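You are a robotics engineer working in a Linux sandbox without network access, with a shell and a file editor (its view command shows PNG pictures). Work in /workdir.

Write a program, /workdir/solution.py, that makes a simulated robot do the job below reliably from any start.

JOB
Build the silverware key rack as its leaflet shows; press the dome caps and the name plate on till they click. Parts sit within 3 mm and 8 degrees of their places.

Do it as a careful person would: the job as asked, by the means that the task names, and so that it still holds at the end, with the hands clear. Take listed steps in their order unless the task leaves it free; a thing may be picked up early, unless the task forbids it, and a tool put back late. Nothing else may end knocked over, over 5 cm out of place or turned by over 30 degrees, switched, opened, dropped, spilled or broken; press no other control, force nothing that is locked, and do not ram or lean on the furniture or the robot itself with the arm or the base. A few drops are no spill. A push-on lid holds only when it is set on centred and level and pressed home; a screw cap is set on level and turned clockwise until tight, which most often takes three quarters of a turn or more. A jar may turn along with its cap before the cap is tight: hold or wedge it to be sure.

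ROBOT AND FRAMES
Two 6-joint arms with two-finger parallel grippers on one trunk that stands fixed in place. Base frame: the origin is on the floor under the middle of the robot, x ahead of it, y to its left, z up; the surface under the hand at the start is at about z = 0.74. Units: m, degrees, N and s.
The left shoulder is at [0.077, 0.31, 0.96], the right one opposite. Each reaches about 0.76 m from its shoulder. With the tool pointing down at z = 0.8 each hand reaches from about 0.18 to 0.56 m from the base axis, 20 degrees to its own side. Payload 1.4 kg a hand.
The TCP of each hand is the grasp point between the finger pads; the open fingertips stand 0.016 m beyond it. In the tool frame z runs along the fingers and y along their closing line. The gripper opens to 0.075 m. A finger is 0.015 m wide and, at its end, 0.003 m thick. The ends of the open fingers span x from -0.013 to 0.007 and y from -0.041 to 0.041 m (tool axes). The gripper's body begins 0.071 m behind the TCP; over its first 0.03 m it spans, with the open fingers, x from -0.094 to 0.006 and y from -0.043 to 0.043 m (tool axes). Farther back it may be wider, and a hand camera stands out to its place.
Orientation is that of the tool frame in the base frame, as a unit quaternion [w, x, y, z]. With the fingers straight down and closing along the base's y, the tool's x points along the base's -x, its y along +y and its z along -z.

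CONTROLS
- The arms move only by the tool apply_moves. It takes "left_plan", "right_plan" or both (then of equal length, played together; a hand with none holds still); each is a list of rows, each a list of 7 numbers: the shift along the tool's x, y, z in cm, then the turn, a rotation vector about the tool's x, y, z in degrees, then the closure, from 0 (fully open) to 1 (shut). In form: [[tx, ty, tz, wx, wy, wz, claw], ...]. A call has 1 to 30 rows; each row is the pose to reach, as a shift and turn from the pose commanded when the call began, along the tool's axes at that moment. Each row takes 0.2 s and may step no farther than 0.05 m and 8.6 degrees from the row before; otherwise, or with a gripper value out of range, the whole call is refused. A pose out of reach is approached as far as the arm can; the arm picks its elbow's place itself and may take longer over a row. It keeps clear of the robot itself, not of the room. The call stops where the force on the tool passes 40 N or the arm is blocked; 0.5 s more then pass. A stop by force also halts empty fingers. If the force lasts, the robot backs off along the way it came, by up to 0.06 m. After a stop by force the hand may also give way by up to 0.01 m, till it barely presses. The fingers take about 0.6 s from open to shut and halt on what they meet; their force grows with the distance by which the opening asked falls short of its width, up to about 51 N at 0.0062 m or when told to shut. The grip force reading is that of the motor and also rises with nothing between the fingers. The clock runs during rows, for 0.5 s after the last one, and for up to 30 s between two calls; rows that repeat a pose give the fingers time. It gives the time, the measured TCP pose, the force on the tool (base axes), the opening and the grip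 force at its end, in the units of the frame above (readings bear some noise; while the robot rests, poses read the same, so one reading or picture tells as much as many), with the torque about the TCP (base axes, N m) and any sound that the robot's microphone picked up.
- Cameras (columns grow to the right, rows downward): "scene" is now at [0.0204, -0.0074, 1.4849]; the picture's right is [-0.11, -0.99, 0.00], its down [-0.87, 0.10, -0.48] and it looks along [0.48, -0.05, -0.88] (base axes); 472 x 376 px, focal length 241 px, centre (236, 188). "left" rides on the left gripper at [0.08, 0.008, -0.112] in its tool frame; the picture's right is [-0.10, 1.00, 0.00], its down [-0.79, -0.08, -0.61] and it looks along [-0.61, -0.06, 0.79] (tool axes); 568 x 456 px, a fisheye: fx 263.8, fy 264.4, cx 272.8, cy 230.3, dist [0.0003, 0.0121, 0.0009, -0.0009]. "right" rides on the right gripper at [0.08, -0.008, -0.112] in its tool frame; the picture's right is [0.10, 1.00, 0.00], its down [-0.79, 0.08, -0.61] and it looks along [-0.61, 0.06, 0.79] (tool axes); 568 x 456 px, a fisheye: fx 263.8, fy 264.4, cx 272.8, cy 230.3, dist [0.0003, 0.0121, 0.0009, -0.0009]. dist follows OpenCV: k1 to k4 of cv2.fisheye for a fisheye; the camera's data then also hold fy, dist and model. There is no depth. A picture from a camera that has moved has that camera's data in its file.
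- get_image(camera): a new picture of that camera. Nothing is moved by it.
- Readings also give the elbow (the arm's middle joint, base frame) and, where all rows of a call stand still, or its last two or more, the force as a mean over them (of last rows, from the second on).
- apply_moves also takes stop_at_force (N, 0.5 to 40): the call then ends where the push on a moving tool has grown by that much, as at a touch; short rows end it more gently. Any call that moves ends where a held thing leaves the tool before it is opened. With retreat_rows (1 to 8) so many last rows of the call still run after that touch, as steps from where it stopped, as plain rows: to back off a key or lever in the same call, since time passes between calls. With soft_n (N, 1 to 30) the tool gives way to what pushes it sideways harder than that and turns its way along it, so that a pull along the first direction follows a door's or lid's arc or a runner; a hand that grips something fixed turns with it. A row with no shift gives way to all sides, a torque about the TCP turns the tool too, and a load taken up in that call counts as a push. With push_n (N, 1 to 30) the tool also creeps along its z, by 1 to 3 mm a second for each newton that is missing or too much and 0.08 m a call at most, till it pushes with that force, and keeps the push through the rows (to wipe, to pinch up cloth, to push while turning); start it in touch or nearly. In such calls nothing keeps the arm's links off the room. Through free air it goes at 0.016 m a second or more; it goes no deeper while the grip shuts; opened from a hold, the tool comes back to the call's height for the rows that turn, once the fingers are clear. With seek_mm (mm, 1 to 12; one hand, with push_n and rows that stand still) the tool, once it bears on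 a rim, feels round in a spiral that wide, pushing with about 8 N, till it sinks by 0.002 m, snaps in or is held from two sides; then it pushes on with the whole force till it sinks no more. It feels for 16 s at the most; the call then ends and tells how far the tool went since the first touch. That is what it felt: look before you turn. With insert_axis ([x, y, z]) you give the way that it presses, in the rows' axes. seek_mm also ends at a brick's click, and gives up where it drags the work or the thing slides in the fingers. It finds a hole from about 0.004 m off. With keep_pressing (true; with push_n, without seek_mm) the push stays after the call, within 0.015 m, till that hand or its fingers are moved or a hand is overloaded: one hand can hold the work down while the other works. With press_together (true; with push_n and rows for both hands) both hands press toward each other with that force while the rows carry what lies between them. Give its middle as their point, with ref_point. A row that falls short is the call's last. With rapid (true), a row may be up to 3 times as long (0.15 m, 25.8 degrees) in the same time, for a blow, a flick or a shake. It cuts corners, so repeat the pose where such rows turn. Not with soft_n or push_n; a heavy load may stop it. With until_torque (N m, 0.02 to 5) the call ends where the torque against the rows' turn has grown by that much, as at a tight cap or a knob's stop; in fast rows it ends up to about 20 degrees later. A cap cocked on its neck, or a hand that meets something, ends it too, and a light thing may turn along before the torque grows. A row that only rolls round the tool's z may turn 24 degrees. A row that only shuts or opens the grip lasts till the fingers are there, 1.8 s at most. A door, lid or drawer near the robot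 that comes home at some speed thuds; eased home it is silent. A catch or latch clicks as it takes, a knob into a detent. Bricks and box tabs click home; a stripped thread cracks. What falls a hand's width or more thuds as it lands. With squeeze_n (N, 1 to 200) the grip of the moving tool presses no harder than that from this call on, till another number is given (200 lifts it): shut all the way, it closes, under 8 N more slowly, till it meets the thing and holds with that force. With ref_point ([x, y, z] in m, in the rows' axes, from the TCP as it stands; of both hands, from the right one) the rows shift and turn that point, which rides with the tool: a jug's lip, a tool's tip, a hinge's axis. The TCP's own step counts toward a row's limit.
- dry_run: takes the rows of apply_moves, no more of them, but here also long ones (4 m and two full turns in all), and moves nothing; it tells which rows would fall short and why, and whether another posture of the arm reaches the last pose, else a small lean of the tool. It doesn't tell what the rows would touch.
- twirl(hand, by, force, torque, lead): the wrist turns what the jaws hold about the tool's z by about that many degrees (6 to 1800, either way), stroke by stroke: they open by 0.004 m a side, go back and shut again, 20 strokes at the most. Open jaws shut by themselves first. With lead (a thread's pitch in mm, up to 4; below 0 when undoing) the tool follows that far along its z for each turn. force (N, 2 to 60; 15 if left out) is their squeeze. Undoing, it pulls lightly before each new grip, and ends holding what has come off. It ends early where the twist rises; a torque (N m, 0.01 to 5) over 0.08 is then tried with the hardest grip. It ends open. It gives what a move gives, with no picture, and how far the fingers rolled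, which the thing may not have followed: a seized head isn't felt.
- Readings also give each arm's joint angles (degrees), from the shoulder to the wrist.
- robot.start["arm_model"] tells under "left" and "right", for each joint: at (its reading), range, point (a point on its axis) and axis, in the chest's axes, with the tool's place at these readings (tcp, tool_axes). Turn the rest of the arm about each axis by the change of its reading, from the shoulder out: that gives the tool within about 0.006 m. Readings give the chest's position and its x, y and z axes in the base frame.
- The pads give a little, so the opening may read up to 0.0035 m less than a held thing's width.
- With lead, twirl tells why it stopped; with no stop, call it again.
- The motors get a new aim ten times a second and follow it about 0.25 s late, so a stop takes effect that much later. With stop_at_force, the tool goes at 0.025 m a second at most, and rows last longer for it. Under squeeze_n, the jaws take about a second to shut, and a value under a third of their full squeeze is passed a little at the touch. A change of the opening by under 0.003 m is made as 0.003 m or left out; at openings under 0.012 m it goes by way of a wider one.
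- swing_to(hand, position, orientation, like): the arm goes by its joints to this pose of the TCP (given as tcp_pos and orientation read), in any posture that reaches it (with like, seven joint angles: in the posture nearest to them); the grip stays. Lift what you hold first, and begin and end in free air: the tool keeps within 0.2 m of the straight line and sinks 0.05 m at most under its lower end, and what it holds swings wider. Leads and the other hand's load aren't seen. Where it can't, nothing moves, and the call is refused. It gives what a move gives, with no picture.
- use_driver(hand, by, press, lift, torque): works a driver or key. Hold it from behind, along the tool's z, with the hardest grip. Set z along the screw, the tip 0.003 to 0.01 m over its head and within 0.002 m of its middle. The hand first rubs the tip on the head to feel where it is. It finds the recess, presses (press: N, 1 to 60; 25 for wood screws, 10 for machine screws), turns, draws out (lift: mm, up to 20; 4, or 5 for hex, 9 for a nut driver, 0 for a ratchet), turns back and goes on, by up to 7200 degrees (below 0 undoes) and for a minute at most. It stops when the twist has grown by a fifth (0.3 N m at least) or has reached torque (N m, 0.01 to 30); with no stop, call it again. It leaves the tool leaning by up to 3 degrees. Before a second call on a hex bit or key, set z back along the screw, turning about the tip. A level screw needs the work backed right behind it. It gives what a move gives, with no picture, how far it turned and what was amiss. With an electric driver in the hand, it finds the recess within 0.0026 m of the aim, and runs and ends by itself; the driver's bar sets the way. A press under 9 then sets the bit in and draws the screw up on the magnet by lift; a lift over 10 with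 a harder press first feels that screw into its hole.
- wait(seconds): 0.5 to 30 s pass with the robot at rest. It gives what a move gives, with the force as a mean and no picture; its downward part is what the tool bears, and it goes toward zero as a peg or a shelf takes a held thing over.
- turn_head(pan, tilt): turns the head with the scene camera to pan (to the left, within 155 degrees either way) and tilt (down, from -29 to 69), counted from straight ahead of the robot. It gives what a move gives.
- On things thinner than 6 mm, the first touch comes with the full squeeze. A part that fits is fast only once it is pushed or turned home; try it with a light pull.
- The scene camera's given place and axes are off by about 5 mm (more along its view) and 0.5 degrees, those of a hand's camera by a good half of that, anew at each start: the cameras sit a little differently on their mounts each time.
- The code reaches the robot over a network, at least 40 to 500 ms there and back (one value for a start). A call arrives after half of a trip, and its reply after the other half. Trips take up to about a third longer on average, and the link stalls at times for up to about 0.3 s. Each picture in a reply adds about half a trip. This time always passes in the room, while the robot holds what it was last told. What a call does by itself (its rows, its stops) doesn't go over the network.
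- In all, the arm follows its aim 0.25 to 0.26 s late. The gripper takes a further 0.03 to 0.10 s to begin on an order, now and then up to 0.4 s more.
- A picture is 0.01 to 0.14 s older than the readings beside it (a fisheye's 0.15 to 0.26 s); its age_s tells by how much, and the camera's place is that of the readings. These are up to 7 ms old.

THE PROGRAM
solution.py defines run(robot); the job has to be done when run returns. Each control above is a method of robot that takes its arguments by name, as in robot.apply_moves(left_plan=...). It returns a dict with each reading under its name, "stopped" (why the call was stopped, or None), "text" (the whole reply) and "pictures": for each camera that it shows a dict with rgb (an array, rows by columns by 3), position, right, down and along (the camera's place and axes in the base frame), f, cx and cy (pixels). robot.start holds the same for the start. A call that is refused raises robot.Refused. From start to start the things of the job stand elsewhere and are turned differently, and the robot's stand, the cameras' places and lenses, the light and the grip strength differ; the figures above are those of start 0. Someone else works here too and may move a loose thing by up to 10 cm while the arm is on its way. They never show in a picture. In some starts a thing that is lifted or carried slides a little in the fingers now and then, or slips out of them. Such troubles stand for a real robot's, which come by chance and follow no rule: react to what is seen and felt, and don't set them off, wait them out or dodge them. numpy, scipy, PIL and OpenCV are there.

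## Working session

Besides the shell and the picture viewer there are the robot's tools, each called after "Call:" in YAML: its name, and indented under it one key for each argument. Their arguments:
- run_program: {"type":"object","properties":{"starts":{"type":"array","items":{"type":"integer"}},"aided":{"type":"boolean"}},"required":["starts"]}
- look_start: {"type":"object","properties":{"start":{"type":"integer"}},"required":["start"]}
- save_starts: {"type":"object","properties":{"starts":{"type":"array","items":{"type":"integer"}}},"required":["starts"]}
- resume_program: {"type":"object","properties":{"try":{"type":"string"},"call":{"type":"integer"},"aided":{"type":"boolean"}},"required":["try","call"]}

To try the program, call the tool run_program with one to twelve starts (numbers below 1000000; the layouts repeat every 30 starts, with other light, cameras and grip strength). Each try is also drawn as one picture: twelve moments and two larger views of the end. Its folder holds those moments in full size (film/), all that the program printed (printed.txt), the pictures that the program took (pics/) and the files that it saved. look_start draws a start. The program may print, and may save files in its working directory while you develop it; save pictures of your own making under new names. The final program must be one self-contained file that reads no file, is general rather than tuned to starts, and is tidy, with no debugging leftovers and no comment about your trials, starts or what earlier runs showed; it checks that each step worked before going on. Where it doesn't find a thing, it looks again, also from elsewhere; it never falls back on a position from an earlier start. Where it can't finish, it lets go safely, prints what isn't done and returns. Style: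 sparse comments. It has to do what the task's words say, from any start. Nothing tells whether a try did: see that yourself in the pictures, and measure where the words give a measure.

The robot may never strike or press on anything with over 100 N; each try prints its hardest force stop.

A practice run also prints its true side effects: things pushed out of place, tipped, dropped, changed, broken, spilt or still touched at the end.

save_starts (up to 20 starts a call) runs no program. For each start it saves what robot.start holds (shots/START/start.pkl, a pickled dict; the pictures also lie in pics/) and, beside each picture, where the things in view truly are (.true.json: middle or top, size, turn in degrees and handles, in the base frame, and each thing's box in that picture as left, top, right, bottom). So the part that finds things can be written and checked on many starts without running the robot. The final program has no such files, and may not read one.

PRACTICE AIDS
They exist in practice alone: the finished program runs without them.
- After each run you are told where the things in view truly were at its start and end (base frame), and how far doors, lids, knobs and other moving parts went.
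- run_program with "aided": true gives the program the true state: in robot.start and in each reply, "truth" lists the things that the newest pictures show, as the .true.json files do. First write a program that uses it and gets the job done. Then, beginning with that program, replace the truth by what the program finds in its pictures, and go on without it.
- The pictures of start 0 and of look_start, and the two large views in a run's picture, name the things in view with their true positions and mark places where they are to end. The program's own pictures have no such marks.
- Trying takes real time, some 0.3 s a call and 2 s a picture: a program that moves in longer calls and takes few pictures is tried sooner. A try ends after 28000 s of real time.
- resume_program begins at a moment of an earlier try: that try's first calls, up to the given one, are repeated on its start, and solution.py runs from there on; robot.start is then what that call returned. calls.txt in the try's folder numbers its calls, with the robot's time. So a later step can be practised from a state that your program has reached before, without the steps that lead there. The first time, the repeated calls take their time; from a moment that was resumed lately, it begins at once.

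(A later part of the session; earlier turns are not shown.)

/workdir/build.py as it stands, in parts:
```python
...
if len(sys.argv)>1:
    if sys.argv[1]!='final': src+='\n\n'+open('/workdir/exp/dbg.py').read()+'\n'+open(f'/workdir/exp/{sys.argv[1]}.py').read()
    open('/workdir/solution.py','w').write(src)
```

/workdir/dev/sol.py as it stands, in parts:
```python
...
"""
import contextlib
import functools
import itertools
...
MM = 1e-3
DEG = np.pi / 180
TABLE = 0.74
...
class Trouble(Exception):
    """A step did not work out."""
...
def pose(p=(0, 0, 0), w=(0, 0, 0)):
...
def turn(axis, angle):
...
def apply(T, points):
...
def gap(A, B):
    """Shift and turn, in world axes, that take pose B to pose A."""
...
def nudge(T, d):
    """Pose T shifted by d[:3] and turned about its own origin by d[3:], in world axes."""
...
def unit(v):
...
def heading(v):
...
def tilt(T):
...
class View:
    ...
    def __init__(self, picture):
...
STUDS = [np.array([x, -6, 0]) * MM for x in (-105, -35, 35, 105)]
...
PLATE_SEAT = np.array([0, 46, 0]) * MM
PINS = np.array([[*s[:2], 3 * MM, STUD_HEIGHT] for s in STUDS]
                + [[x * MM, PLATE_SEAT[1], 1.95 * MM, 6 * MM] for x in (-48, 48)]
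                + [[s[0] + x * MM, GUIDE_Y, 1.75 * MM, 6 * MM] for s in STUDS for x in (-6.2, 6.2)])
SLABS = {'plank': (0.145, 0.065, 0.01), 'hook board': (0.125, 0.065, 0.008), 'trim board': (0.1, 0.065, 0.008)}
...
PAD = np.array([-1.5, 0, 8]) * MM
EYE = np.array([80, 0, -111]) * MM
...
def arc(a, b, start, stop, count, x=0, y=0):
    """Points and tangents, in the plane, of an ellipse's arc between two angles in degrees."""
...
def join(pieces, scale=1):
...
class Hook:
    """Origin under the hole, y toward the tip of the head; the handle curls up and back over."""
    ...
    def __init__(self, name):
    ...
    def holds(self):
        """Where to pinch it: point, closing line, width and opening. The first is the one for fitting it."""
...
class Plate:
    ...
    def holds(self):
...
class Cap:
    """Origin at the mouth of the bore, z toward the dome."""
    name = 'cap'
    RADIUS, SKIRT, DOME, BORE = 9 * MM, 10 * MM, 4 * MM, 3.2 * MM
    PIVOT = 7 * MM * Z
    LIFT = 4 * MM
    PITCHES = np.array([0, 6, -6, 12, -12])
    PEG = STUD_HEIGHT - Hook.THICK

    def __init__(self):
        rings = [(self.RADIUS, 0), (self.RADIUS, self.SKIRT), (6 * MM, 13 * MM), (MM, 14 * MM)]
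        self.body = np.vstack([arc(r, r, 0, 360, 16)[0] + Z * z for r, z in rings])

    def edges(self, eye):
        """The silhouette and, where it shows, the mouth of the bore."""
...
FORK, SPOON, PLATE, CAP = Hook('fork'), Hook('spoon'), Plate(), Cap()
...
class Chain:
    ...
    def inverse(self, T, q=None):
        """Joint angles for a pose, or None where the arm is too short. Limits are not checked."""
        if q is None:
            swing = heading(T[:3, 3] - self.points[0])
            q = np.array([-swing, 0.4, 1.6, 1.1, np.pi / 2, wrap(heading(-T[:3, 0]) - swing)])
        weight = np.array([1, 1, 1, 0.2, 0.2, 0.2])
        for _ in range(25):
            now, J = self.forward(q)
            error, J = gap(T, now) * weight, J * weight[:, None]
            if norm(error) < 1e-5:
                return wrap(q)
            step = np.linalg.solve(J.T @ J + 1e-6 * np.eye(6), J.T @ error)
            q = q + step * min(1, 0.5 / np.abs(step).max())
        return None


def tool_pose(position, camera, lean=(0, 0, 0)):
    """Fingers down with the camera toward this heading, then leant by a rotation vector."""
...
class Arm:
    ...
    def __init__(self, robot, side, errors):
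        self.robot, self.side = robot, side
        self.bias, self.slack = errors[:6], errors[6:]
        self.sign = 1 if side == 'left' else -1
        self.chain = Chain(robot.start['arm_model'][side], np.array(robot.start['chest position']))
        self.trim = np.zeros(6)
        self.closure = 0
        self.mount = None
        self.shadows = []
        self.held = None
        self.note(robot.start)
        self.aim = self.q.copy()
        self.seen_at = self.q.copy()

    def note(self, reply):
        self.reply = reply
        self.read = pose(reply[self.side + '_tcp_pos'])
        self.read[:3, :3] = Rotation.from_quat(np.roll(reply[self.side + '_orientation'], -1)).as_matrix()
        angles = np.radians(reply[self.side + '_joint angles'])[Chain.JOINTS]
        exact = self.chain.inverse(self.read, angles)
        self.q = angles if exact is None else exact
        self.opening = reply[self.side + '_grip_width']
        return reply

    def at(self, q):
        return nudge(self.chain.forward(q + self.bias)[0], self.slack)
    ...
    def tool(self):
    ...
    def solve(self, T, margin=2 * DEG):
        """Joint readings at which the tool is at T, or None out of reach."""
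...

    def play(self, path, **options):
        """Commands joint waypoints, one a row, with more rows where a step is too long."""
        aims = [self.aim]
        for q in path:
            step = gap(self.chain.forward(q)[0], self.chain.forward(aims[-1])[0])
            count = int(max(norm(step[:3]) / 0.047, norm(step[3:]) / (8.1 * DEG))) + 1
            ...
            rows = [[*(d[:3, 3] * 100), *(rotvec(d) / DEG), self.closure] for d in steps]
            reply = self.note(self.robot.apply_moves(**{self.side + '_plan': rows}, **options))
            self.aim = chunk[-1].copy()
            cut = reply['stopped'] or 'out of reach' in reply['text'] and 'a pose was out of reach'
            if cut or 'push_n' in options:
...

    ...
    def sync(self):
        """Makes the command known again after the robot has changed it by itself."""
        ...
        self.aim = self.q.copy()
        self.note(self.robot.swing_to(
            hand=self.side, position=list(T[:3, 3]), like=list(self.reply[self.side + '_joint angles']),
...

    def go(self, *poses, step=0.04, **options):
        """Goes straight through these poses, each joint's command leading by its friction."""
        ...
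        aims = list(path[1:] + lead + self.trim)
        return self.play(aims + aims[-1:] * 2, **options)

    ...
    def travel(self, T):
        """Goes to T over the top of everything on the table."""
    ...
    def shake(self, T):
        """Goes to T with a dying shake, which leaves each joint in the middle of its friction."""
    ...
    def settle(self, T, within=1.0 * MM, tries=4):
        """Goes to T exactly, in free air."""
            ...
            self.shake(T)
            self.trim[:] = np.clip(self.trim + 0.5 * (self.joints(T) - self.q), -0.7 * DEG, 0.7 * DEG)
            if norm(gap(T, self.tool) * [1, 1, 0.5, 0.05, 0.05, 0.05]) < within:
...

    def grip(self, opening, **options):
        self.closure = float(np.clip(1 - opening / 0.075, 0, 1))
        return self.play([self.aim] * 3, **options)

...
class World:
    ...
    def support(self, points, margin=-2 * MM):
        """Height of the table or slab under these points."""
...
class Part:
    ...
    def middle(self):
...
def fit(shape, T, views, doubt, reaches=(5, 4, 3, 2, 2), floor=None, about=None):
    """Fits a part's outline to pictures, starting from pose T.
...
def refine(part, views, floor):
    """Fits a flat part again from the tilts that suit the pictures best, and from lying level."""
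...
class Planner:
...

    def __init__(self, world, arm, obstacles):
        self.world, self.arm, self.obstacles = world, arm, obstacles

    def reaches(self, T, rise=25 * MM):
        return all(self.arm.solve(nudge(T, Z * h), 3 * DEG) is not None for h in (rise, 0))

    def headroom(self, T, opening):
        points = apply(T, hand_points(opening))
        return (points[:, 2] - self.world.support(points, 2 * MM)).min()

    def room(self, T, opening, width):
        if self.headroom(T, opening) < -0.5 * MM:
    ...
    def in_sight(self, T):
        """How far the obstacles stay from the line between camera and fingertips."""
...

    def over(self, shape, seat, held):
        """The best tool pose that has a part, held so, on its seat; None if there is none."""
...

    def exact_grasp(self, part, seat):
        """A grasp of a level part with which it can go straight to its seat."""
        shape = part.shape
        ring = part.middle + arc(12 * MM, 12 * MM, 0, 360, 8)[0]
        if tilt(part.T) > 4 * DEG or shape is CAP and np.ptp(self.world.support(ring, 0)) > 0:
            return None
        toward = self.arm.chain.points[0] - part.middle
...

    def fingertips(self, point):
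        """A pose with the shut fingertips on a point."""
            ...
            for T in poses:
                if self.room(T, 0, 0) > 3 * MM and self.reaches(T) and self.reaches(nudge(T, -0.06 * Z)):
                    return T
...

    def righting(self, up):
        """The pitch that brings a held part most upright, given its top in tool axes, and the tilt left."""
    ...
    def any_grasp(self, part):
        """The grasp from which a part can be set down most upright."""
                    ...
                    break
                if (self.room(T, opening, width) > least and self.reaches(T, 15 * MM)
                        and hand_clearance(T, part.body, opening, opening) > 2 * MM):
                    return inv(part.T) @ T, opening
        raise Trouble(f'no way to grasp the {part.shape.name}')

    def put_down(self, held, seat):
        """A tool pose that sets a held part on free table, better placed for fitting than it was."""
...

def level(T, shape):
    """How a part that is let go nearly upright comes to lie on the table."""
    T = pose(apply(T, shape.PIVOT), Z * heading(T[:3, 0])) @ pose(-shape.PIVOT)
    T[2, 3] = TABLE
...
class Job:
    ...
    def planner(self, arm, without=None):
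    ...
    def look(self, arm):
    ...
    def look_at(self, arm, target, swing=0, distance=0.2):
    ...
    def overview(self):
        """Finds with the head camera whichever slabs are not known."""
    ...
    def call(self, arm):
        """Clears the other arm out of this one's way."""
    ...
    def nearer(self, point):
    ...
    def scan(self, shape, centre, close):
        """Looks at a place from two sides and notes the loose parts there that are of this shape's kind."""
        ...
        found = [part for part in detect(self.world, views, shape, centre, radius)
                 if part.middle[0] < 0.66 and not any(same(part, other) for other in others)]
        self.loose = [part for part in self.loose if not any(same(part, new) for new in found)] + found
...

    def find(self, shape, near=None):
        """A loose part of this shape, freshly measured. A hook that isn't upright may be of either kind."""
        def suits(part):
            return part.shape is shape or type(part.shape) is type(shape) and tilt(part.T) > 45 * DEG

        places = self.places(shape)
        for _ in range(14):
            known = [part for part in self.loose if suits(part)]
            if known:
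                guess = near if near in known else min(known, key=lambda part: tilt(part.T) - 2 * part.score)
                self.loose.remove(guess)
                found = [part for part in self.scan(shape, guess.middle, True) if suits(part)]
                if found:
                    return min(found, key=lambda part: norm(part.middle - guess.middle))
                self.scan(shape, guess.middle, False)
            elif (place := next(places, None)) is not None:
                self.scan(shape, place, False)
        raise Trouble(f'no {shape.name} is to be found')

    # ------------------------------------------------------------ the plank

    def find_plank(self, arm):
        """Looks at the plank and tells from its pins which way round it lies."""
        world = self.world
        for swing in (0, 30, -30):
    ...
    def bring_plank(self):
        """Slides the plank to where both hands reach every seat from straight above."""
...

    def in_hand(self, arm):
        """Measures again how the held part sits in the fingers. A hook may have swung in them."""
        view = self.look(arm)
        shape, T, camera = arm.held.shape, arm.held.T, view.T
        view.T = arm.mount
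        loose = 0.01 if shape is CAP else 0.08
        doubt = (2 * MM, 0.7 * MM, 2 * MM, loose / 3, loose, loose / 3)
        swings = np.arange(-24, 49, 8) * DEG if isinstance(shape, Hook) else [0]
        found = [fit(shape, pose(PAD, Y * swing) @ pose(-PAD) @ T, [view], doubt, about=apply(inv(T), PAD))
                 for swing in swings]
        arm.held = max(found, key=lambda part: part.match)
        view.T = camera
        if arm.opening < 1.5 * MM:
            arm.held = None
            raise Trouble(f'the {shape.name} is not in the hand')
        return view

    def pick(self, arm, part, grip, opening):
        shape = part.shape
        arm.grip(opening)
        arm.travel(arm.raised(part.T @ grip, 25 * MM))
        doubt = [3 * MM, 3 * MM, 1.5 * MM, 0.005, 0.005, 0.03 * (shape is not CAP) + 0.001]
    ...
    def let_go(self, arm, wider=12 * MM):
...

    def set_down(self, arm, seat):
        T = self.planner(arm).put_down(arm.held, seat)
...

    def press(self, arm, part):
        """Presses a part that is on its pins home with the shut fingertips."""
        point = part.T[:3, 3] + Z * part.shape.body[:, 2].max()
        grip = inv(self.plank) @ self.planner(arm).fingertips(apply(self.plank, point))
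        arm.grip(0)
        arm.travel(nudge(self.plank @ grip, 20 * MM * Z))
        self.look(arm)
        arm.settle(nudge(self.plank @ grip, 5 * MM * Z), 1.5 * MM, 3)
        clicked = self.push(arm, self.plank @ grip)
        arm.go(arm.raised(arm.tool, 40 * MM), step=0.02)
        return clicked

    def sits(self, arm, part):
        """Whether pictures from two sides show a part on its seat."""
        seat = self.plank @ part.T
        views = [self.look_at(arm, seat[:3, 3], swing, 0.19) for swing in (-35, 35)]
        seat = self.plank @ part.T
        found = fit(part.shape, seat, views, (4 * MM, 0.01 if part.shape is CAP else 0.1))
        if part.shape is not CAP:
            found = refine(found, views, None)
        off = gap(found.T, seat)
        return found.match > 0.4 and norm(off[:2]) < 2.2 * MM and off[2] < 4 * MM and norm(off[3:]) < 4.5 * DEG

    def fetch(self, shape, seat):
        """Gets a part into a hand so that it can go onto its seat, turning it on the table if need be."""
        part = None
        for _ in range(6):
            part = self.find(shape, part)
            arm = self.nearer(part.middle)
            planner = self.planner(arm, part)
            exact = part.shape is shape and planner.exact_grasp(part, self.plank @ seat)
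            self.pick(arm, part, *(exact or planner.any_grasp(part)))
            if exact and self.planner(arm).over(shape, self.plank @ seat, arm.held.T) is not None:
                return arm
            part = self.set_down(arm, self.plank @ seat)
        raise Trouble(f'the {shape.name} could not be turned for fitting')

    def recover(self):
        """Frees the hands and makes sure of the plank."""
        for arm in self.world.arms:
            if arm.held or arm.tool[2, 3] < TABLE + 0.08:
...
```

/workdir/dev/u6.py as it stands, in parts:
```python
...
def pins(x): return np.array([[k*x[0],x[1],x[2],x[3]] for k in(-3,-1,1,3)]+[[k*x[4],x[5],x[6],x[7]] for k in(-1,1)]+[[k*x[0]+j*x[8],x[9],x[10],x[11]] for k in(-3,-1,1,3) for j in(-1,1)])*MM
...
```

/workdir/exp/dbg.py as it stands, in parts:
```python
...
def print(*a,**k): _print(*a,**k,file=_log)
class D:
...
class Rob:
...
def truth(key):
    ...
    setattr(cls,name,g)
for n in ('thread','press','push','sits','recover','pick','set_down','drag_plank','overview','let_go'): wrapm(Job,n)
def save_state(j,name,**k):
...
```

```bash
cd /workdir; cp -r src src_v1; python3 - <<'E'
import re
def sub(f,a,b,n=1):
    s=open(f).read();assert s.count(a)>=1,(f,a);open(f,'w').write(s.replace(a,b) if n==0 else s.replace(a,b,n))
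def block(f,start,end,new):
    s=open(f).read();i=s.index(start);j=s.index(end,i) if end else len(s);open(f,'w').write(s[:i]+new+s[j:])
B,C,F,G='src/b_shapes.py','src/c_arm.py','src/f_plan.py','src/g_job.py'
sub(B,"""    LIFT = 4 * MM
    PITCHES = np.array([0, 6, -6, 12, -12])""","""    LIFT = 4 * MM
    PITCHES = np.array([0, 8, 16, 24, -8])""")
sub(C,"-0.7 * DEG, 0.7 * DEG)","-1.4 * DEG, 1.4 * DEG)")
sub(C,"        self.held = None\n","        self.held = None\n        self.clicked = False\n")
sub(C,"        self.opening = reply[self.side + '_grip_width']\n","        self.opening = reply[self.side + '_grip_width']\n        self.clicked |= any(sound in reply.get('text', '') for sound in ('snap', 'click'))\n")
block(C,"        self.note(self.robot.swing_to(","\n    def go(","""        with contextlib.suppress(self.robot.Refused):
            self.note(self.robot.swing_to(
                hand=self.side, position=list(T[:3, 3]), like=list(self.reply[self.side + '_joint angles']),
                orientation=list(np.roll(Rotation.from_matrix(T[:3, :3]).as_quat(), 1))))
""")
sub(C,"def play(self, path, **options):","def play(self, path):")
sub(C,"{self.side + '_plan': rows}, **options))","{self.side + '_plan': rows}))")
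block(C,"            cut = reply['stopped']","        return reply\n\n    def ramp","""            if reply['stopped'] or 'out of reach' in reply['text']:
                self.sync()
                raise Trouble(reply['stopped'] or 'a pose was out of reach')
""")
sub(C,"def go(self, *poses, step=0.04, **options):","def go(self, *poses, step=0.04):")
sub(C,"aims[-1:] * 2, **options)","aims[-1:] * 2)")
sub(C,"def grip(self, opening, **options):","def grip(self, opening):")
sub(C,"return self.play([self.aim] * 3, **options)","self.play([self.aim] * 3)")

block(F,"    def __init__(self, world, arm, obstacles):","    def headroom","""    def __init__(self, world, arm, obstacles):
        self.world, self.arm, self.obstacles = world, arm, obstacles
        self.grips = None

    def bend(self, T, rise=25 * MM):
        \"\"\"How far the elbow stays bent at a pose and above it, 0 out of reach. A straight arm is unsteady.\"\"\"
        raised = self.arm.solve(nudge(T, Z * rise), 3 * DEG)
        q = None if raised is None else self.arm.solve(T, 3 * DEG)
        return 0 if q is None else min(q[2], raised[2])

""")
block(F,"    def over(self","    def fingertips","""    def over(self, shape, seat, held, bend=38 * DEG):
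        \"\"\"The best tool pose that has a part, held so, on its seat; None if there is none.\"\"\"
        options = []
        for spin in np.arange(0, 360, 15) * DEG if shape is CAP else [0]:
            T = seat @ turn(Z, spin) @ inv(held)
            room = 6 * MM
            if shape is CAP:
                room = min(room, self.room(T, 26 * MM, 18 * MM), self.in_sight(T) - 5 * MM)
            if room > MM and (bent := self.bend(T)) > bend:
                options.append((room / MM + 8 * min(bent, 80 * DEG) - abs(self.arm.solve(T)[5]), T))
        return max(options, key=lambda option: option[0])[1] if options else None

    def fitting_grips(self, shape, seat):
        \"\"\"For each pitch of the hand, the grips in which this arm can bring a part to its seat.\"\"\"
        if self.grips is None:
            self.grips = []
            for pitch in shape.PITCHES * DEG:
                grips = [tool_pose(point + shape.LIFT * Z, heading(side * line) + np.pi / 2)
                         @ turn(Y, -pitch) @ pose(-PAD)
                         for point, line, _, _ in shape.holds()[:None if shape is CAP else 1]
                         for side in ((1,) if isinstance(shape, Hook) else (1, -1))]
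                fits = [self.over(shape, seat, inv(grip), 52 * DEG) is not None
                        for grip in grips[:1 if shape is CAP else None]]
                self.grips.append([grip for grip, fit in zip(grips, itertools.cycle(fits)) if fit])
        return self.grips

    def exact_grasp(self, part, seat):
        \"\"\"A grasp of a level part with which it can go straight to its seat.\"\"\"
        shape = part.shape
        width, opening = shape.holds()[0][2:]
        ring = part.middle + arc(12 * MM, 12 * MM, 0, 360, 8)[0]
        if tilt(part.T) > 4 * DEG or shape is CAP and np.ptp(self.world.support(ring, 0)) > 0:
            return None
        for grips in self.fitting_grips(shape, seat):
            options = []
            for grip in grips:
                T = part.T @ grip
                if (room := self.room(T, opening, width)) > 2 * MM and (bent := self.bend(T)) > 40 * DEG:
                    options.append((min(room / MM, 6) + 3 * min(bent, 70 * DEG) - abs(self.arm.solve(T)[5]), grip))
            if options:
                return max(options, key=lambda option: option[0])[1], opening
        return None

""")
sub(F,"self.reaches(T) and self.reaches(nudge(T, -0.06 * Z))","self.bend(T) > 55 * DEG and self.bend(nudge(T, -0.07 * Z))")
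sub(F,"self.reaches(T, 15 * MM)","self.bend(T, 15 * MM)")
sub(F,"        raise Trouble(f'no way to grasp the {part.shape.name}')\n","        return None\n")
block(F,"    def put_down(self","\n\ndef level(","""    def places(self, held):
        \"\"\"Tool poses that set a held part on free table as upright as can be, the likeliest first.\"\"\"
        shape, up, sign = held.shape, held.T[:3, 2], self.arm.sign
        lacking = self.righting(up)[0]
        upright = pose(w=Rotation.align_vectors([Z], [up])[0].as_rotvec())
        spots = [(x, sign * y) for x in (0.33, 0.29, 0.37, 0.25) for y in (0.31, 0.27, 0.35, 0.23)]
        spots += [(x, 0.02 + sign * y) for x in (0.42, 0.46) for y in (0.2, 0.1, 0)]
        for ease, spot in itertools.product(np.array([0, 5, 12]) * DEG, spots):
            options = []
            for yaw in np.arange(0, 360, 15) * DEG:
                T = turn(Z, yaw) @ upright @ turn(Y, lacking + ease * np.sign(lacking))
                body = apply(T @ held.T, shape.body)
                T = nudge(T, np.r_[spot - body[:, :2].mean(0), TABLE + 1.5 * MM - body[:, 2].min()])
                T = nudge(T, Z * max(0, 0.5 * MM - self.headroom(T, self.arm.opening + 12 * MM)))
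                body = apply(T @ held.T, shape.body)
                if (norm(body[::4, None, :2] - self.obstacles[::3, :2], axis=-1).min() > 25 * MM
                        and self.world.support(body, 25 * MM).max() == TABLE
                        and self.room(T, 45 * MM, 0) > 8 * MM and self.bend(T) > 35 * DEG):
                    across = abs(T[:2, 0] @ unit(self.arm.chain.points[0][:2] - spot))
                    options.append((across if abs(lacking) > 30 * DEG else abs(self.arm.solve(T)[5]), T))
            yield from [T for _, T in sorted(options, key=lambda option: option[0])][:2 if shape is CAP else None]

    def put_down(self, held, seat, takers):
        \"\"\"Where to set a held part down, if possible so that one of these planners can take it to its seat.\"\"\"
        places = self.places(held)
        first = next(places, None)
        if first is None:
            raise Trouble('no free place on the table')
        if abs(self.righting(held.T[:3, 2])[0]) < 30 * DEG:
            for T in itertools.chain([first], places) if takers else ():
                if any(taker.exact_grasp(Part(held.shape, level(T @ held.T, held.shape)), seat) for taker in takers):
                    return T
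        return first
""")

sub(G,"part.middle[0] < 0.66","part.middle[0] < 0.68")
block(G,"    def find(self, shape","    # ------------------------------------------------------------ the plank",'''    def find(self, shape, near=None):
        """A loose part of this shape, freshly measured. A hook that isn't upright may be of either kind."""
        def suits(part):
            return part.shape is shape or type(part.shape) is type(shape) and tilt(part.T) > 45 * DEG

        def cost(part):
            in_the_way = np.all(np.abs(apply(inv(self.plank), part.middle)[:2]) < SLABS['plank'][:2])
            return tilt(part.T) + part.middle[0] - 2 * part.score - 9 * in_the_way - 5 * (part is near)

        places = self.places(shape)
        for _ in range(14):
            known = [part for part in self.loose if suits(part)]
            if known:
                guess = min(known, key=cost)
                self.loose.remove(guess)
                found = [part for part in self.scan(shape, guess.middle, True) if suits(part)]
                if found:
                    return min(found, key=lambda part: norm(part.middle - guess.middle))
                self.scan(shape, guess.middle, False)
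            elif (place := next(places, None)) is not None:
                self.scan(shape, place, False)
        raise Trouble(f'no {shape.name} is to be found')

''')
block(G,"    def in_hand(self","    def pick(",'''    def in_hand(self, arm):
        """Measures again how the held part sits in the fingers. A hook may have swung in them."""
        shape, T = arm.held.shape, arm.held.T
        if arm.opening < 1.5 * MM:
            arm.held = None
            raise Trouble(f'the {shape.name} is not in the hand')
        view = self.look(arm)
        camera, view.T = view.T, arm.mount
        loose = 0.01 if shape is CAP else 0.08
        doubt = (2 * MM, 0.7 * MM, 2 * MM, loose / 3, loose, loose / 3)
        swings = np.arange(-24, 49, 8) * DEG if isinstance(shape, Hook) else [0]
        found = [fit(shape, pose(PAD, Y * swing) @ pose(-PAD) @ T, [view], doubt, about=apply(inv(T), PAD))
                 for swing in swings]
        arm.held = held = max(found, key=lambda part: part.match)
        if shape is CAP:
            ray = unit(held.middle - EYE)
            held.T = nudge(held.T, ray * (ray @ gap(T, held.T)[:3]))
        view.T = camera
        return view

''')
block(G,"    def set_down(self","    def press(self",'''    def set_down(self, arm, seat=None):
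        planners = {each: self.planner(each) for each in self.world.arms}
        T = planners[arm].put_down(arm.held, seat, [] if seat is None else list(planners.values()))
        arm.travel(arm.raised(T, 25 * MM))
        self.look(arm)
        arm.settle(T, 3 * MM, 2)
        part = Part(arm.held.shape, arm.tool @ arm.held.T)
        self.loose.append(part)
        self.let_go(arm)
        return part

    def thread(self, arm, seat):
        """Lowers the held part onto its pins."""
        shape = arm.held.shape
        T = self.planner(arm).over(shape, self.plank @ seat, arm.held.T)
        if T is None:
            raise Trouble(f'the {shape.name} does not reach its seat')
        seat = inv(self.plank) @ T @ arm.held.T

        def at(height):
            return self.plank @ pose(Z * height) @ seat @ inv(arm.held.T)

        def offset():
            self.in_hand(arm)
            return gap(inv(self.plank) @ arm.tool @ arm.held.T, seat)

        arm.travel(at(shape.PEG + 15 * MM))
        offset()
        for attempt in range(4):
            if shape is CAP and attempt % 2 == 0:
                # A cap's distance from the camera shows poorly; setting it on the stud, off centre, tells.
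                aside = pose(5.5 * MM * Y)
                arm.settle(at(shape.PEG + 4 * MM) @ aside, 2 * MM, 2)
                arm.go(at(shape.PEG - 7 * MM) @ aside, step=0.004)
                off, ray = offset(), unit(arm.held.middle - EYE)
                if 2.5 * MM < norm(off[:2]) < 10 * MM:
                    arm.held.T = nudge(arm.held.T, ray * (shape.PEG - off[2]) / (arm.tool[2, :3] @ ray))
                arm.go(at(shape.PEG + 6 * MM) @ aside)
            arm.settle(at(shape.PEG + 4 * MM), 1.5 * MM, 2)
            offset()
            for _ in range(2):
                arm.shake(at(shape.PEG - 3.5 * MM))
                off = offset()
                if off[2] < shape.PEG - 2 * MM and norm(off[:2]) < 2.5 * MM:
                    arm.go(at(-MM), step=0.004)
                    off = offset()
                    if off[2] < shape.PEG - 2 * MM and norm(off[:2]) < 2.5 * MM:
                        return
            arm.go(nudge(arm.tool, (shape.PEG + 4 * MM - off[2]) * Z), step=0.004)
        raise Trouble(f'the {shape.name} does not go onto its pins')

    def push(self, arm, T):
        """Pushes down from a pose, harder and harder, till something clicks."""
        for depth in np.arange(12, 80, 8) * MM:
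            reply = arm.go(nudge(T, -depth * Z), step=0.005)
            if arm.clicked or reply[arm.side + '_mean force'][2] > 31:
                break
        arm.go(nudge(T, -4 * MM * Z), step=0.01)

''')
block(G,"    def press(self",None,'''    def press(self, arm, part):
        """Presses a part that is on its pins home with the shut fingertips."""
        point = part.T[:3, 3] + Z * part.shape.body[:, 2].max()
        grip = inv(self.plank) @ self.planner(arm).fingertips(apply(self.plank, point))
        arm.grip(0)
        arm.travel(nudge(self.plank @ grip, 20 * MM * Z))
        self.look(arm)
        arm.settle(nudge(self.plank @ grip, 5 * MM * Z), 1.5 * MM, 3)
        self.push(arm, self.plank @ grip)
        arm.go(arm.raised(arm.tool, 40 * MM), step=0.02)

    def sits(self, part):
        """Whether pictures from two sides show a part on its seat; in doubt, from two more."""
        arm = self.nearer(apply(self.plank, part.T[:3, 3]))
        for swings in ((-35, 35), (-60, 10)):
            views = [self.look_at(arm, apply(self.plank, part.T[:3, 3]), swing, 0.19) for swing in swings]
            seat = self.plank @ part.T
            found = fit(part.shape, seat, views, (4 * MM, 0.01 if part.shape is CAP else 0.1))
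            if part.shape is not CAP:
                found = refine(found, views, None)
            off = gap(found.T, seat)
            if found.match > 0.4 and norm(off[:2]) < 2.2 * MM and off[2] < 4 * MM and norm(off[3:]) < 4.5 * DEG:
                return True
        return False

    def fetch(self, shape, seat):
        """Gets a part into a hand so that it can go onto its seat, turning it on the table if need be."""
        part = None
        for _ in range(6):
            part = self.find(shape, part)
            planners = [self.planner(arm, part) for arm in self.world.arms]
            planners.sort(key=lambda planner: planner.arm is not self.nearer(part.middle))
            grasps = itertools.chain(
                ((p.arm, p.exact_grasp(part, self.plank @ seat), True) for p in planners if part.shape is shape),
                ((p.arm, p.any_grasp(part), False) for p in planners))
            arm, grasp, exact = next((option for option in grasps if option[1]), [None] * 3)
            if arm is None:
                raise Trouble(f'no way to grasp the {shape.name}')
            self.pick(arm, part, *grasp)
            if exact and self.planner(arm).over(shape, self.plank @ seat, arm.held.T) is not None:
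                return arm
            part = self.set_down(arm, self.plank @ seat)
        raise Trouble(f'the {shape.name} could not be turned for fitting')

    def mount(self, part):
        """Fits one part, so that a hook is seen on its seat and anything else is heard to click."""
        shape = part.shape
        arm = self.fetch(shape, part.T)
        arm.clicked = False
        self.thread(arm, part.T)
        if shape is CAP:
            self.push(arm, arm.tool)
        self.let_go(arm)
        for _ in range(3):
            if not arm.clicked and not self.sits(part):
                break
            if arm.clicked or isinstance(shape, Hook):
                return self.note_fitted(part)
            self.call(arm)
            self.press(arm, part)
        self.scan(shape, apply(self.plank, part.T[:3, 3]), True)
        raise Trouble(f'the {shape.name} is not home')

    def note_fitted(self, part):
        self.fitted.append(part)
        self.world.plate_on = True
        if not isinstance(part.shape, Hook):
            reach = part.shape.body[:, :2].max(0)
            self.bare &= (np.abs(PINS[:, :2] - part.T[:2, 3]) > reach).any(1)
            self.world.pins[:] = self.bare

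    def check_hooks(self):
        """Makes sure that no hook has come off before a cap shuts its stud."""
        for part in self.fitted[1:]:
            if not self.sits(part):
                self.fitted.remove(part)
                self.scan(part.shape, apply(self.plank, part.T[:3, 3]), True)
                raise Trouble(f'a {part.shape.name} has come off')

    def free_hands(self):
        for arm in self.world.arms:
            if arm.held or arm.tool[2, 3] < TABLE + 0.08:
                if not arm.held:
                    arm.grip(max(arm.opening, 30 * MM))
                arm.go(arm.raised(arm.tool, 40 * MM), step=0.02)
            if arm.held and arm.opening > 1.5 * MM:
                if 'plank' not in self.world.known:
                    self.overview()
                self.set_down(arm)
            arm.held = None

    def survey(self):
        self.overview()
        for shape in (FORK, PLATE, CAP):
            self.scan(shape, next(self.places(shape)), False)

    def missing(self):
        return [part for part in STEPS if part not in self.fitted]

    def build(self):
        """Goes through the steps. After trouble it frees the hands, makes sure of the plank and tries again."""
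        failures = collections.Counter()
        while self.missing() and max(failures.values(), default=0) < 8:
            try:
                self.free_hands()
                if not self.loose and not self.fitted:
                    self.survey()
                self.bring_plank()
                for part in self.missing():
                    if part is STEPS[5]:
                        self.check_hooks()
                    self.mount(part)
            except (Trouble, self.robot.Refused) as trouble:
                print(f'{self.missing()[0].shape.name}: {trouble}')
                failures[self.missing()[0]] += 1


STEPS = [Part(shape, pose(place)) for shape, place in (
    (PLATE, PLATE_SEAT), (FORK, STUDS[1]), (FORK, STUDS[2]), (SPOON, STUDS[0]), (SPOON, STUDS[3]),
    *[(CAP, stud + Hook.THICK * Z) for stud in STUDS[::-1]])]


def run(robot):
    job = Job(robot)
    job.build()
    for step in (job.free_hands, job.left.park, job.right.park):
        with contextlib.suppress(Trouble, robot.Refused):
            step()
    if job.missing():
        print('Not fitted:', ', '.join(part.shape.name for part in job.missing()))
''')
sub(G,"        shape = part.shape\n        arm.grip(opening)\n","        shape = part.shape\n        self.call(arm)\n        arm.grip(opening)\n")
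sub('src/a_core.py',"import contextlib\n","import collections\nimport contextlib\n")
sub('exp/dbg.py',"('thread','press','push','sits','recover',","('thread','press','push','sits','free_hands','check_hooks',")
E
cat > exp/full.py <<'E'
import traceback as _tb, cProfile as _cp, pstats as _ps
_run=run;_mount=Job.mount
def _m(self,part):
    print('\n=== MOUNT',part.shape.name,part.T[:3,3]*1e3);D.job=self;save_state(self,f'st{len(self.fitted)}')
    try: _mount(self,part)
    finally: truth(part.shape.name)
Job.mount=_m
_ti=Trouble.__init__
def _t(self,m): print('\n  TROUBLE',m);_ti(self,m)
Trouble.__init__=_t
_push=Job.push
def _p(self,arm,T):
    truth(arm.held.shape.name if arm.held else 'cap');_push(self,arm,T);print('  clicked',arm.clicked)
Job.push=_p
def run(robot):
    t=_time.time();pr=_cp.Profile()
    try: _run(Rob(robot))
    except Exception: print(_tb.format_exc());_print(_tb.format_exc()[-500:])
    L=open('log.txt').read()
    _print('fitted',D.job and len(D.job.fitted),'views',D.n,'picks',L.count('> pick'),'snaps',L.count('heard: snap'),'real %.0fs'%(_time.time()-t),'cpu %.0f'%_time.process_time())
    _print('; '.join([l.strip()[-70:] for l in L.split('\n') if 'TROUBLE' in l or 'Not fit' in l or 'thud' in l][:8]))
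E
sed -i 's/j.fitted=\[Part(SH\[n\],T) for n,T in S\[.fitted.\]\]/j.fitted=[p for p in STEPS if any(p.shape.name==n and np.allclose(p.T,T) for n,T in S["fitted"])]/' exp/dbg.py
python3 build.py full; python3 -m pyflakes dev/sol.py 2>/dev/null; grep -n "reaches(" src/*; grep -n "sits\b" src/g_job.py
```

```text
170:        """Measures again how the held part sits in the fingers. A hook may have swung in them."""
282:    def sits(self, part):
325:            if not arm.clicked and not self.sits(part):
345:            if not self.sits(part):
```

Call:
run_program:
  starts: [7,38,48,49,4,57]
  aided: true

```text
start 7: the program ran to its end; ended at 1263 s after 522 calls; force stops 0; side effects: none; picture: runs/027_start7/film.png
truly, at the start (base frame, m): key rack plank middle [0.572, 0.05, 0.749], turned 89.0 degrees; spoon hook middle [0.526, 0.342, 0.769], turned -108.0 degrees; fork hook middle [0.566, 0.456, 0.769], turned -108.0 degrees; fork hook middle [0.548, 0.399, 0.769], turned -108.0 degrees; spoon hook middle [0.508, 0.285, 0.769], turned -108.0 degrees; dome cap middle [0.434, -0.352, 0.747], turned 49.0 degrees; dome cap middle [0.504, -0.361, 0.747], turned -45.0 degrees; dome cap middle [0.477, -0.138, 0.747], turned -9.0 degrees; dome cap middle [0.495, -0.245, 0.755], turned -157.0 degrees; name plate middle [0.545, -0.25, 0.762], turned -90.0 degrees; hook board middle [0.539, 0.37, 0.744], turned -108.0 degrees; trim board middle [0.51, -0.25, 0.75], turned -90.0 degrees
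truly, at the end (base frame, m): key rack plank middle [0.304, 0.026, 0.749], turned 86.0 degrees; spoon hook middle [0.337, 0.13, 0.772], turned 86.0 degrees; fork hook middle [0.325, -0.01, 0.772], turned 86.0 degrees; fork hook middle [0.329, 0.06, 0.772], turned 86.0 degrees; spoon hook middle [0.324, -0.08, 0.772], turned 86.0 degrees; dome cap middle [0.313, 0.061, 0.76], turned -165.0 degrees; dome cap middle [0.303, -0.079, 0.76], turned 100.0 degrees; dome cap middle [0.308, -0.009, 0.76], turned -56.0 degrees; dome cap middle [0.317, 0.131, 0.76], turned 7.0 degrees; name plate middle [0.258, 0.029, 0.753], turned 86.0 degrees; trim board middle [0.51, -0.25, 0.75], turned -90.0 degrees; hook board middle [0.539, 0.37, 0.744], turned -108.0 degrees
fitted 9 views 160 picks 14 snaps 5 real 1167s cpu 56
TROUBLE a pose was out of reach; TROUBLE the plank has moved

start 38: the program ran to its end; ended at 395 s after 154 calls; force stops 0; side effects: none; picture: runs/027_start38/film.png
truly, at the start (base frame, m): key rack plank middle [0.478, 0.098, 0.749], turned -12.0 degrees; spoon hook middle [0.513, 0.353, 0.769], turned -85.0 degrees; fork hook middle [0.505, 0.472, 0.769], turned -85.0 degrees; fork hook middle [0.531, 0.527, 0.764], turned 102.0 degrees; spoon hook middle [0.519, 0.293, 0.769], turned -85.0 degrees; dome cap middle [0.528, -0.075, 0.747], turned 45.0 degrees; dome cap middle [0.481, -0.251, 0.755], turned -108.0 degrees; dome cap middle [0.509, -0.312, 0.747], turned 106.0 degrees; dome cap middle [0.435, -0.109, 0.751], turned -35.0 degrees; name plate middle [0.545, -0.2, 0.762], turned -90.0 degrees; trim board middle [0.51, -0.2, 0.75], turned -90.0 degrees; hook board middle [0.514, 0.383, 0.744], turned -85.0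 degrees
truly, at the end (base frame, m): key rack plank middle [0.289, 0.02, 0.749], turned 86.0 degrees; spoon hook middle [0.513, 0.353, 0.769], turned -85.0 degrees; fork hook middle [0.505, 0.472, 0.769], turned -85.0 degrees; fork hook middle [0.531, 0.527, 0.764], turned 102.0 degrees; spoon hook middle [0.519, 0.293, 0.769], turned -85.0 degrees; dome cap middle [0.543, -0.074, 0.747], turned 34.0 degrees; dome cap middle [0.482, -0.255, 0.755], turned -108.0 degrees; dome cap middle [0.509, -0.313, 0.747], turned 106.0 degrees; dome cap middle [0.435, -0.108, 0.751], turned -35.0 degrees; name plate middle [0.33, -0.308, 0.742], turned 0.0 degrees; hook board middle [0.514, 0.383, 0.744], turned -85.0 degrees; trim board middle [0.511, -0.204, 0.75], turned -90.0 degrees
fitted 0 views 50 picks 1 snaps 0 real 374s cpu 29
TROUBLE the plank has moved; TROUBLE a pose was out of reach; TROUBLE the plate does not go onto its pins; TROUBLE no way to grasp the plate; TROUBLE no way to grasp the plate; TROUBLE no way to grasp the plate; TROUBLE no way to grasp the plate; TROUBLE no way to grasp the plate

start 48: the program ran to its end; ended at 1212 s after 520 calls; force stops 0; side effects: none; picture: runs/027_start48/film.png
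truly, at the start (base frame, m): key rack plank middle [0.496, 0.016, 0.749], turned 136.0 degrees; spoon hook middle [0.517, 0.283, 0.769], turned -89.0 degrees; fork hook middle [0.448, 0.435, 0.769], turned -105.0 degrees; fork hook middle [0.663, 0.472, 0.761], turned 5.0 degrees; spoon hook middle [0.518, 0.223, 0.769], turned -89.0 degrees; dome cap middle [0.501, -0.276, 0.755], turned -163.0 degrees; dome cap middle [0.585, -0.164, 0.751], turned 178.0 degrees; dome cap middle [0.433, -0.353, 0.747], turned 71.0 degrees; dome cap middle [0.586, -0.317, 0.747], turned -11.0 degrees; name plate middle [0.545, -0.25, 0.762], turned -90.0 degrees; hook board middle [0.52, 0.313, 0.744], turned -89.0 degrees; trim board middle [0.51, -0.25, 0.75], turned -90.0 degrees
truly, at the end (base frame, m): key rack plank middle [0.303, 0.013, 0.749], turned 92.0 degrees; spoon hook middle [0.325, 0.119, 0.772], turned 93.0 degrees; fork hook middle [0.327, -0.021, 0.772], turned 92.0 degrees; fork hook middle [0.324, 0.049, 0.772], turned 92.0 degrees; spoon hook middle [0.332, -0.092, 0.772], turned 92.0 degrees; dome cap middle [0.305, 0.118, 0.76], turned 141.0 degrees; dome cap middle [0.336, -0.31, 0.747], turned 73.0 degrees; dome cap middle [0.586, -0.317, 0.747], turned -11.0 degrees; name plate middle [0.257, 0.011, 0.753], turned 92.0 degrees; trim board middle [0.51, -0.251, 0.75], turned -89.0 degrees; hook board middle [0.52, 0.313, 0.744], turned -89.0 degrees
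fitted 6 views 159 picks 13 snaps 2 real 1133s cpu 58
e held thing left the tool; the commanded pose is now the measured one; TROUBLE a pose was out of reach; TROUBLE a pose was out of reach; TROUBLE the plate does not go onto its pins; TROUBLE the plank has moved; TROUBLE a place cannot be looked at; TROUBLE a place cannot be looked at; TROUBLE a place cannot be looked at

start 49: the program ran to its end; ended at 2021 s after 901 calls; force stops 1, the hardest at 40 N; side effects: none; picture: runs/027_start49/film.png
truly, at the start (base frame, m): key rack plank middle [0.466, -0.064, 0.749], turned 178.0 degrees; spoon hook middle [0.51, 0.218, 0.769], turned -88.0 degrees; fork hook middle [0.442, 0.37, 0.77], turned -104.0 degrees; fork hook middle [0.612, 0.3, 0.752], turned 85.0 degrees; spoon hook middle [0.512, 0.159, 0.769], turned -88.0 degrees; dome cap middle [0.499, -0.461, 0.747], turned 29.0 degrees; dome cap middle [0.492, -0.292, 0.755], turned 56.0 degrees; dome cap middle [0.478, -0.374, 0.755], turned -90.0 degrees; dome cap middle [0.586, -0.416, 0.747], turned 1.0 degrees; name plate middle [0.545, -0.35, 0.762], turned -90.0 degrees; trim board middle [0.51, -0.35, 0.75], turned -90.0 degrees; hook board middle [0.512, 0.249, 0.744], turned -88.0 degrees
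truly, at the end (base frame, m): key rack plank middle [0.279, 0.025, 0.749], turned 93.0 degrees; spoon hook middle [0.3, 0.132, 0.772], turned 93.0 degrees; fork hook middle [0.302, -0.008, 0.772], turned 93.0 degrees; fork hook middle [0.3, 0.061, 0.772], turned 93.0 degrees; spoon hook middle [0.31, -0.079, 0.772], turned 93.0 degrees; dome cap middle [0.339, -0.294, 0.747], turned -152.0 degrees; dome cap middle [0.342, -0.333, 0.747], turned 120.0 degrees; dome cap middle [0.28, 0.13, 0.76], turned -134.0 degrees; dome cap middle [0.586, -0.416, 0.747], turned 1.0 degrees; name plate middle [0.233, 0.023, 0.753], turned 93.0 degrees; trim board middle [0.51, -0.35, 0.75], turned -90.0 degrees; hook board middle [0.512, 0.249, 0.744], turned -88.0 degrees
fitted 6 views 253 picks 23 snaps 2 real 1866s cpu 128
TROUBLE the spoon has moved; s are from after the stop); the commanded pose is now the measured one; TROUBLE the fork has moved; TROUBLE the plank has moved; TROUBLE the plank has moved; TROUBLE the plank has moved; TROUBLE the plank has moved; TROUBLE the plank has moved

start 4: the program ran to its end; ended at 1460 s after 637 calls; force stops 0; side effects: none; picture: runs/027_start4/film.png
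truly, at the start (base frame, m): key rack plank middle [0.465, -0.063, 0.749], turned -93.0 degrees; spoon hook middle [0.535, 0.223, 0.769], turned -81.0 degrees; fork hook middle [0.453, 0.376, 0.768], turned 73.0 degrees; fork hook middle [0.529, 0.282, 0.769], turned -81.0 degrees; spoon hook middle [0.545, 0.164, 0.769], turned -81.0 degrees; dome cap middle [0.546, -0.463, 0.747], turned 107.0 degrees; dome cap middle [0.548, -0.254, 0.755], turned 94.0 degrees; dome cap middle [0.589, -0.244, 0.747], turned -153.0 degrees; dome cap middle [0.417, -0.432, 0.747], turned -58.0 degrees; name plate middle [0.545, -0.35, 0.762], turned -90.0 degrees; trim board middle [0.51, -0.35, 0.75], turned -90.0 degrees; hook board middle [0.534, 0.253, 0.744], turned -81.0 degrees
truly, at the end (base frame, m): key rack plank middle [0.283, 0.02, 0.749], turned 94.0 degrees; spoon hook middle [0.302, 0.126, 0.772], turned 93.0 degrees; fork hook middle [0.304, 0.057, 0.772], turned 94.0 degrees; fork hook middle [0.308, -0.014, 0.772], turned 94.0 degrees; spoon hook middle [0.315, -0.083, 0.772], turned 94.0 degrees; dome cap middle [0.282, 0.125, 0.76], turned -175.0 degrees; dome cap middle [0.287, 0.055, 0.76], turned -165.0 degrees; dome cap middle [0.292, -0.015, 0.76], turned 0.0 degrees; dome cap middle [0.296, -0.084, 0.76], turned 27.0 degrees; name plate middle [0.237, 0.017, 0.753], turned 94.0 degrees; trim board middle [0.51, -0.35, 0.75], turned -90.0 degrees; hook board middle [0.534, 0.253, 0.744], turned -81.0 degrees
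fitted 9 views 208 picks 18 snaps 5 real 1434s cpu 75
TROUBLE the plate does not go onto its pins

start 57: the program ran to its end; ended at 1548 s after 670 calls; force stops 0; side effects: none; picture: runs/027_start57/film.png
truly, at the start (base frame, m): key rack plank middle [0.467, -0.022, 0.749], turned 164.0 degrees; spoon hook middle [0.546, 0.264, 0.769], turned -104.0 degrees; fork hook middle [0.577, 0.38, 0.769], turned -104.0 degrees; fork hook middle [0.563, 0.322, 0.769], turned -104.0 degrees; spoon hook middle [0.532, 0.206, 0.769], turned -104.0 degrees; dome cap middle [0.516, -0.425, 0.747], turned -25.0 degrees; dome cap middle [0.415, -0.245, 0.747], turned 129.0 degrees; dome cap middle [0.587, -0.4, 0.747], turned 101.0 degrees; dome cap middle [0.437, -0.406, 0.747], turned 141.0 degrees; name plate middle [0.545, -0.3, 0.762], turned -90.0 degrees; trim board middle [0.51, -0.3, 0.75], turned -90.0 degrees; hook board middle [0.557, 0.292, 0.744], turned -104.0 degrees
truly, at the end (base frame, m): key rack plank middle [0.28, 0.011, 0.749], turned 96.0 degrees; spoon hook middle [0.295, 0.118, 0.772], turned 96.0 degrees; fork hook middle [0.307, -0.022, 0.772], turned 96.0 degrees; fork hook middle [0.299, 0.047, 0.772], turned 96.0 degrees; spoon hook middle [0.317, -0.091, 0.772], turned 96.0 degrees; dome cap middle [0.516, -0.425, 0.747], turned -25.0 degrees; dome cap middle [0.29, -0.024, 0.76], turned 16.0 degrees; dome cap middle [0.283, 0.046, 0.76], turned 166.0 degrees; dome cap middle [0.275, 0.116, 0.76], turned 86.0 degrees; name plate middle [0.235, 0.006, 0.753], turned 96.0 degrees; trim board middle [0.509, -0.3, 0.75], turned -90.0 degrees; hook board middle [0.557, 0.292, 0.744], turned -104.0 degrees
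fitted 8 views 206 picks 25 snaps 4 real 1379s cpu 85
e held thing left the tool; the commanded pose is now the measured one; e held thing left the tool; the commanded pose is now the measured one; TROUBLE the plate does not go onto its pins; earm on something outside); the commanded pose is now the measured one; hand): the arm was blocked; the commanded pose is now the measured one; hand): the arm was blocked; the commanded pose is now the measured one; hand): the arm was blocked; the commanded pose is now the measured one; hand): the arm was blocked; the commanded pose is now the measured one
```

```bash
cd /workdir; cut -c1-220 runs/027_start38/log.txt | tail -n +1 | grep -v "^$" | head -120 | tail -75
```

```text
[v7 t49] p190/191 t3/12 > drag_plank
[v8 t57] 
  TROUBLE the plank has moved
plate: the plank has moved
> free_hands
> overview
[v9 t79] p191/196 > drag_plank
[v10 t93] p174/174 settle [-0.7  1.2 -0.2] [v11 t97] p147/150 settle [ 0.8 -0.6  2. ] 
  TROUBLE a pose was out of reach
plate: a pose was out of reach
> free_hands
[v12 t132] > overview
[v13 t148] p196/196 > drag_plank
[v14 t157] p92/96 settle [-0.8 -0.8 -0.4] [v15 t161] p81/82 settle [ 0.1 -0.4  1.9] [v16 t187] p156/156 
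=== MOUNT plate [ 0. 46.  0.]
STATE st0 clock 186.6
[v17 t193] [v18 t197] p50/50   detect [('plate', [544.0, -203.0, 763.0], 0, 0.78)]
> pick right
[v19 t206] settle [-0.2  1.2 -4.4] [v20 t211] settle [-0.6  0.5 -2.4] [v21 t227] o21.1   held pad [ 0.7 -0.   5.1] up [-0.4  0.2] m 0.82
> thread right
[v22 t239] p88/90 o21.1   held pad [ 0.7 -0.1  5.1] up [0.2 0.3] m 0.86 on plank [-4.7 45.9 14.8] [ 0.2  0.2 -0.4]
settle [-0.  -0.4 -1.9] [v23 t244] p86/86 o21.1   held pad [ 0.7 -0.1  5.2] up [0.9 0.6] m 0.86 on plank [-0.2 46.6  7.7] [-0.2 -0.7  0.1]
[v24 t248] p82/82 o21.1   held pad [ 0.8 -0.1  5.1] up [0.9 0.7] m 0.84 on plank [ 0.7 45.8  6.4] [-0.1 -0.1  0.2]
[v25 t253] p82/82 o21.1   held pad [ 0.7 -0.1  5. ] up [0.9 0.8] m 0.84 on plank [ 0.6 45.8  6.7] [-0.1 -0.  -0. ]
settle [-0.1  0.6  0.5] [v26 t260] p86/87 o21.1   held pad [ 0.8 -0.   5. ] up [0.8 0.8] m 0.86 on plank [ 1.2 45.6 10.5] [ 0.1 -0.1  0. ]
[v27 t264] p82/82 o21.1   held pad [ 0.8 -0.   5. ] up [1.3 1.1] m 0.85 on plank [-0.1 46.2  6.6] [-0.2 -0.5 -0.1]
[v28 t269] p82/82 o21.1   held pad [ 0.7 -0.1  5.1] up [1.3 1.2] m 0.85 on plank [ 0.  46.1  6.7] [-0.   0.1 -0. ]
settle [ 0.7  0.4 -0.2] [v29 t276] p82/85 o21.1   held pad [ 0.9 -0.   4.8] up [1.1 1. ] m 0.83 on plank [ 1.  45.1 10. ] [0.3 0.1 0. ]
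[v30 t280] p84/84 o21.1   held pad [ 0.9 -0.   4.8] up [1.1 0.9] m 0.84 on plank [ 1.8 44.7  8.8] [-0.  -0.4 -0.2]
[v31 t285] p84/84 o21.1   held pad [ 0.8 -0.1  4.9] up [1.1 0.8] m 0.85 on plank [ 1.7 45.   8.5] [ 0.  -0.4 -0.3]
settle [ 0.4 -0.9  0.1] [v32 t291] p85/85 o21.1   held pad [ 0.8 -0.1  5. ] up [1.1 0.8] m 0.84 on plank [-0.1 44.9  9.6] [-0.1 -0.1 -0.1]
[v33 t296] p83/83 o21.1   held pad [ 0.8 -0.   4.8] up [1.5 0.7] m 0.87 on plank [-0.1 45.7  6.7] [-0.2 -0.4 -0.1]
[v34 t300] p83/83 o21.1   held pad [ 0.8 -0.1  4.9] up [1.6 0.7] m 0.87 on plank [ 0.1 45.8  6.9] [-0.1  0.1  0.1]
  TROUBLE the plate does not go onto its pins
  TRUE name plate [0.243, 0.024, 0.759] 86.0 0 [0.756, 0.761] rel [ 0.8 46.2  9. ] 0
plate: the plate does not go onto its pins
> free_hands
> set_down right
[v35 t309] p56/57 o21.1 settle [-0.1  0.7  1.6] > let_go right
[v36 t322] p155/155 
=== MOUNT plate [ 0. 46.  0.]
STATE st0 clock 321.7
[v37 t326] [v38 t331] p58/58   detect [('plate', [330.0, -308.0, 741.0], 0, 0.88)]
  TROUBLE no way to grasp the plate
plate: no way to grasp the plate
> free_hands
[v39 t336] p158/158 
=== MOUNT plate [ 0. 46.  0.]
STATE st0 clock 336.1
[v40 t341] [v41 t345] p58/58   detect [('plate', [330.0, -308.0, 741.0], 0, 0.88)]
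  TROUBLE no way to grasp the plate
plate: no way to grasp the plate
> free_hands
[v42 t351] p157/157 
=== MOUNT plate [ 0. 46.  0.]
STATE st0 clock 350.6
[v43 t356] [v44 t360] p58/58   detect [('plate', [330.0, -308.0, 740.0], 0, 0.88)]
  TROUBLE no way to grasp the plate
plate: no way to grasp the plate
> free_hands
[v45 t365] p157/157 
=== MOUNT plate [ 0. 46.  0.]
STATE st0 clock 365.1
[v46 t370] [v47 t374] p57/57   detect [('plate', [330.0, -308.0, 741.0], 0, 0.88)]
  TROUBLE no way to grasp the plate
plate: no way to grasp the plate
> free_hands
[v48 t380] p157/157 
=== MOUNT plate [ 0. 46.  0.]
STATE st0 clock 379.5
[v49 t384] [v50 t389] p58/58   detect [('plate', [330.0, -308.0, 740.0], 0, 0.88)]
  TROUBLE no way to grasp the plate
plate: no way to grasp the plate
> free_hands
Not fitted: plate, fork, fork, spoon, spoon, cap, cap, cap, cap
```

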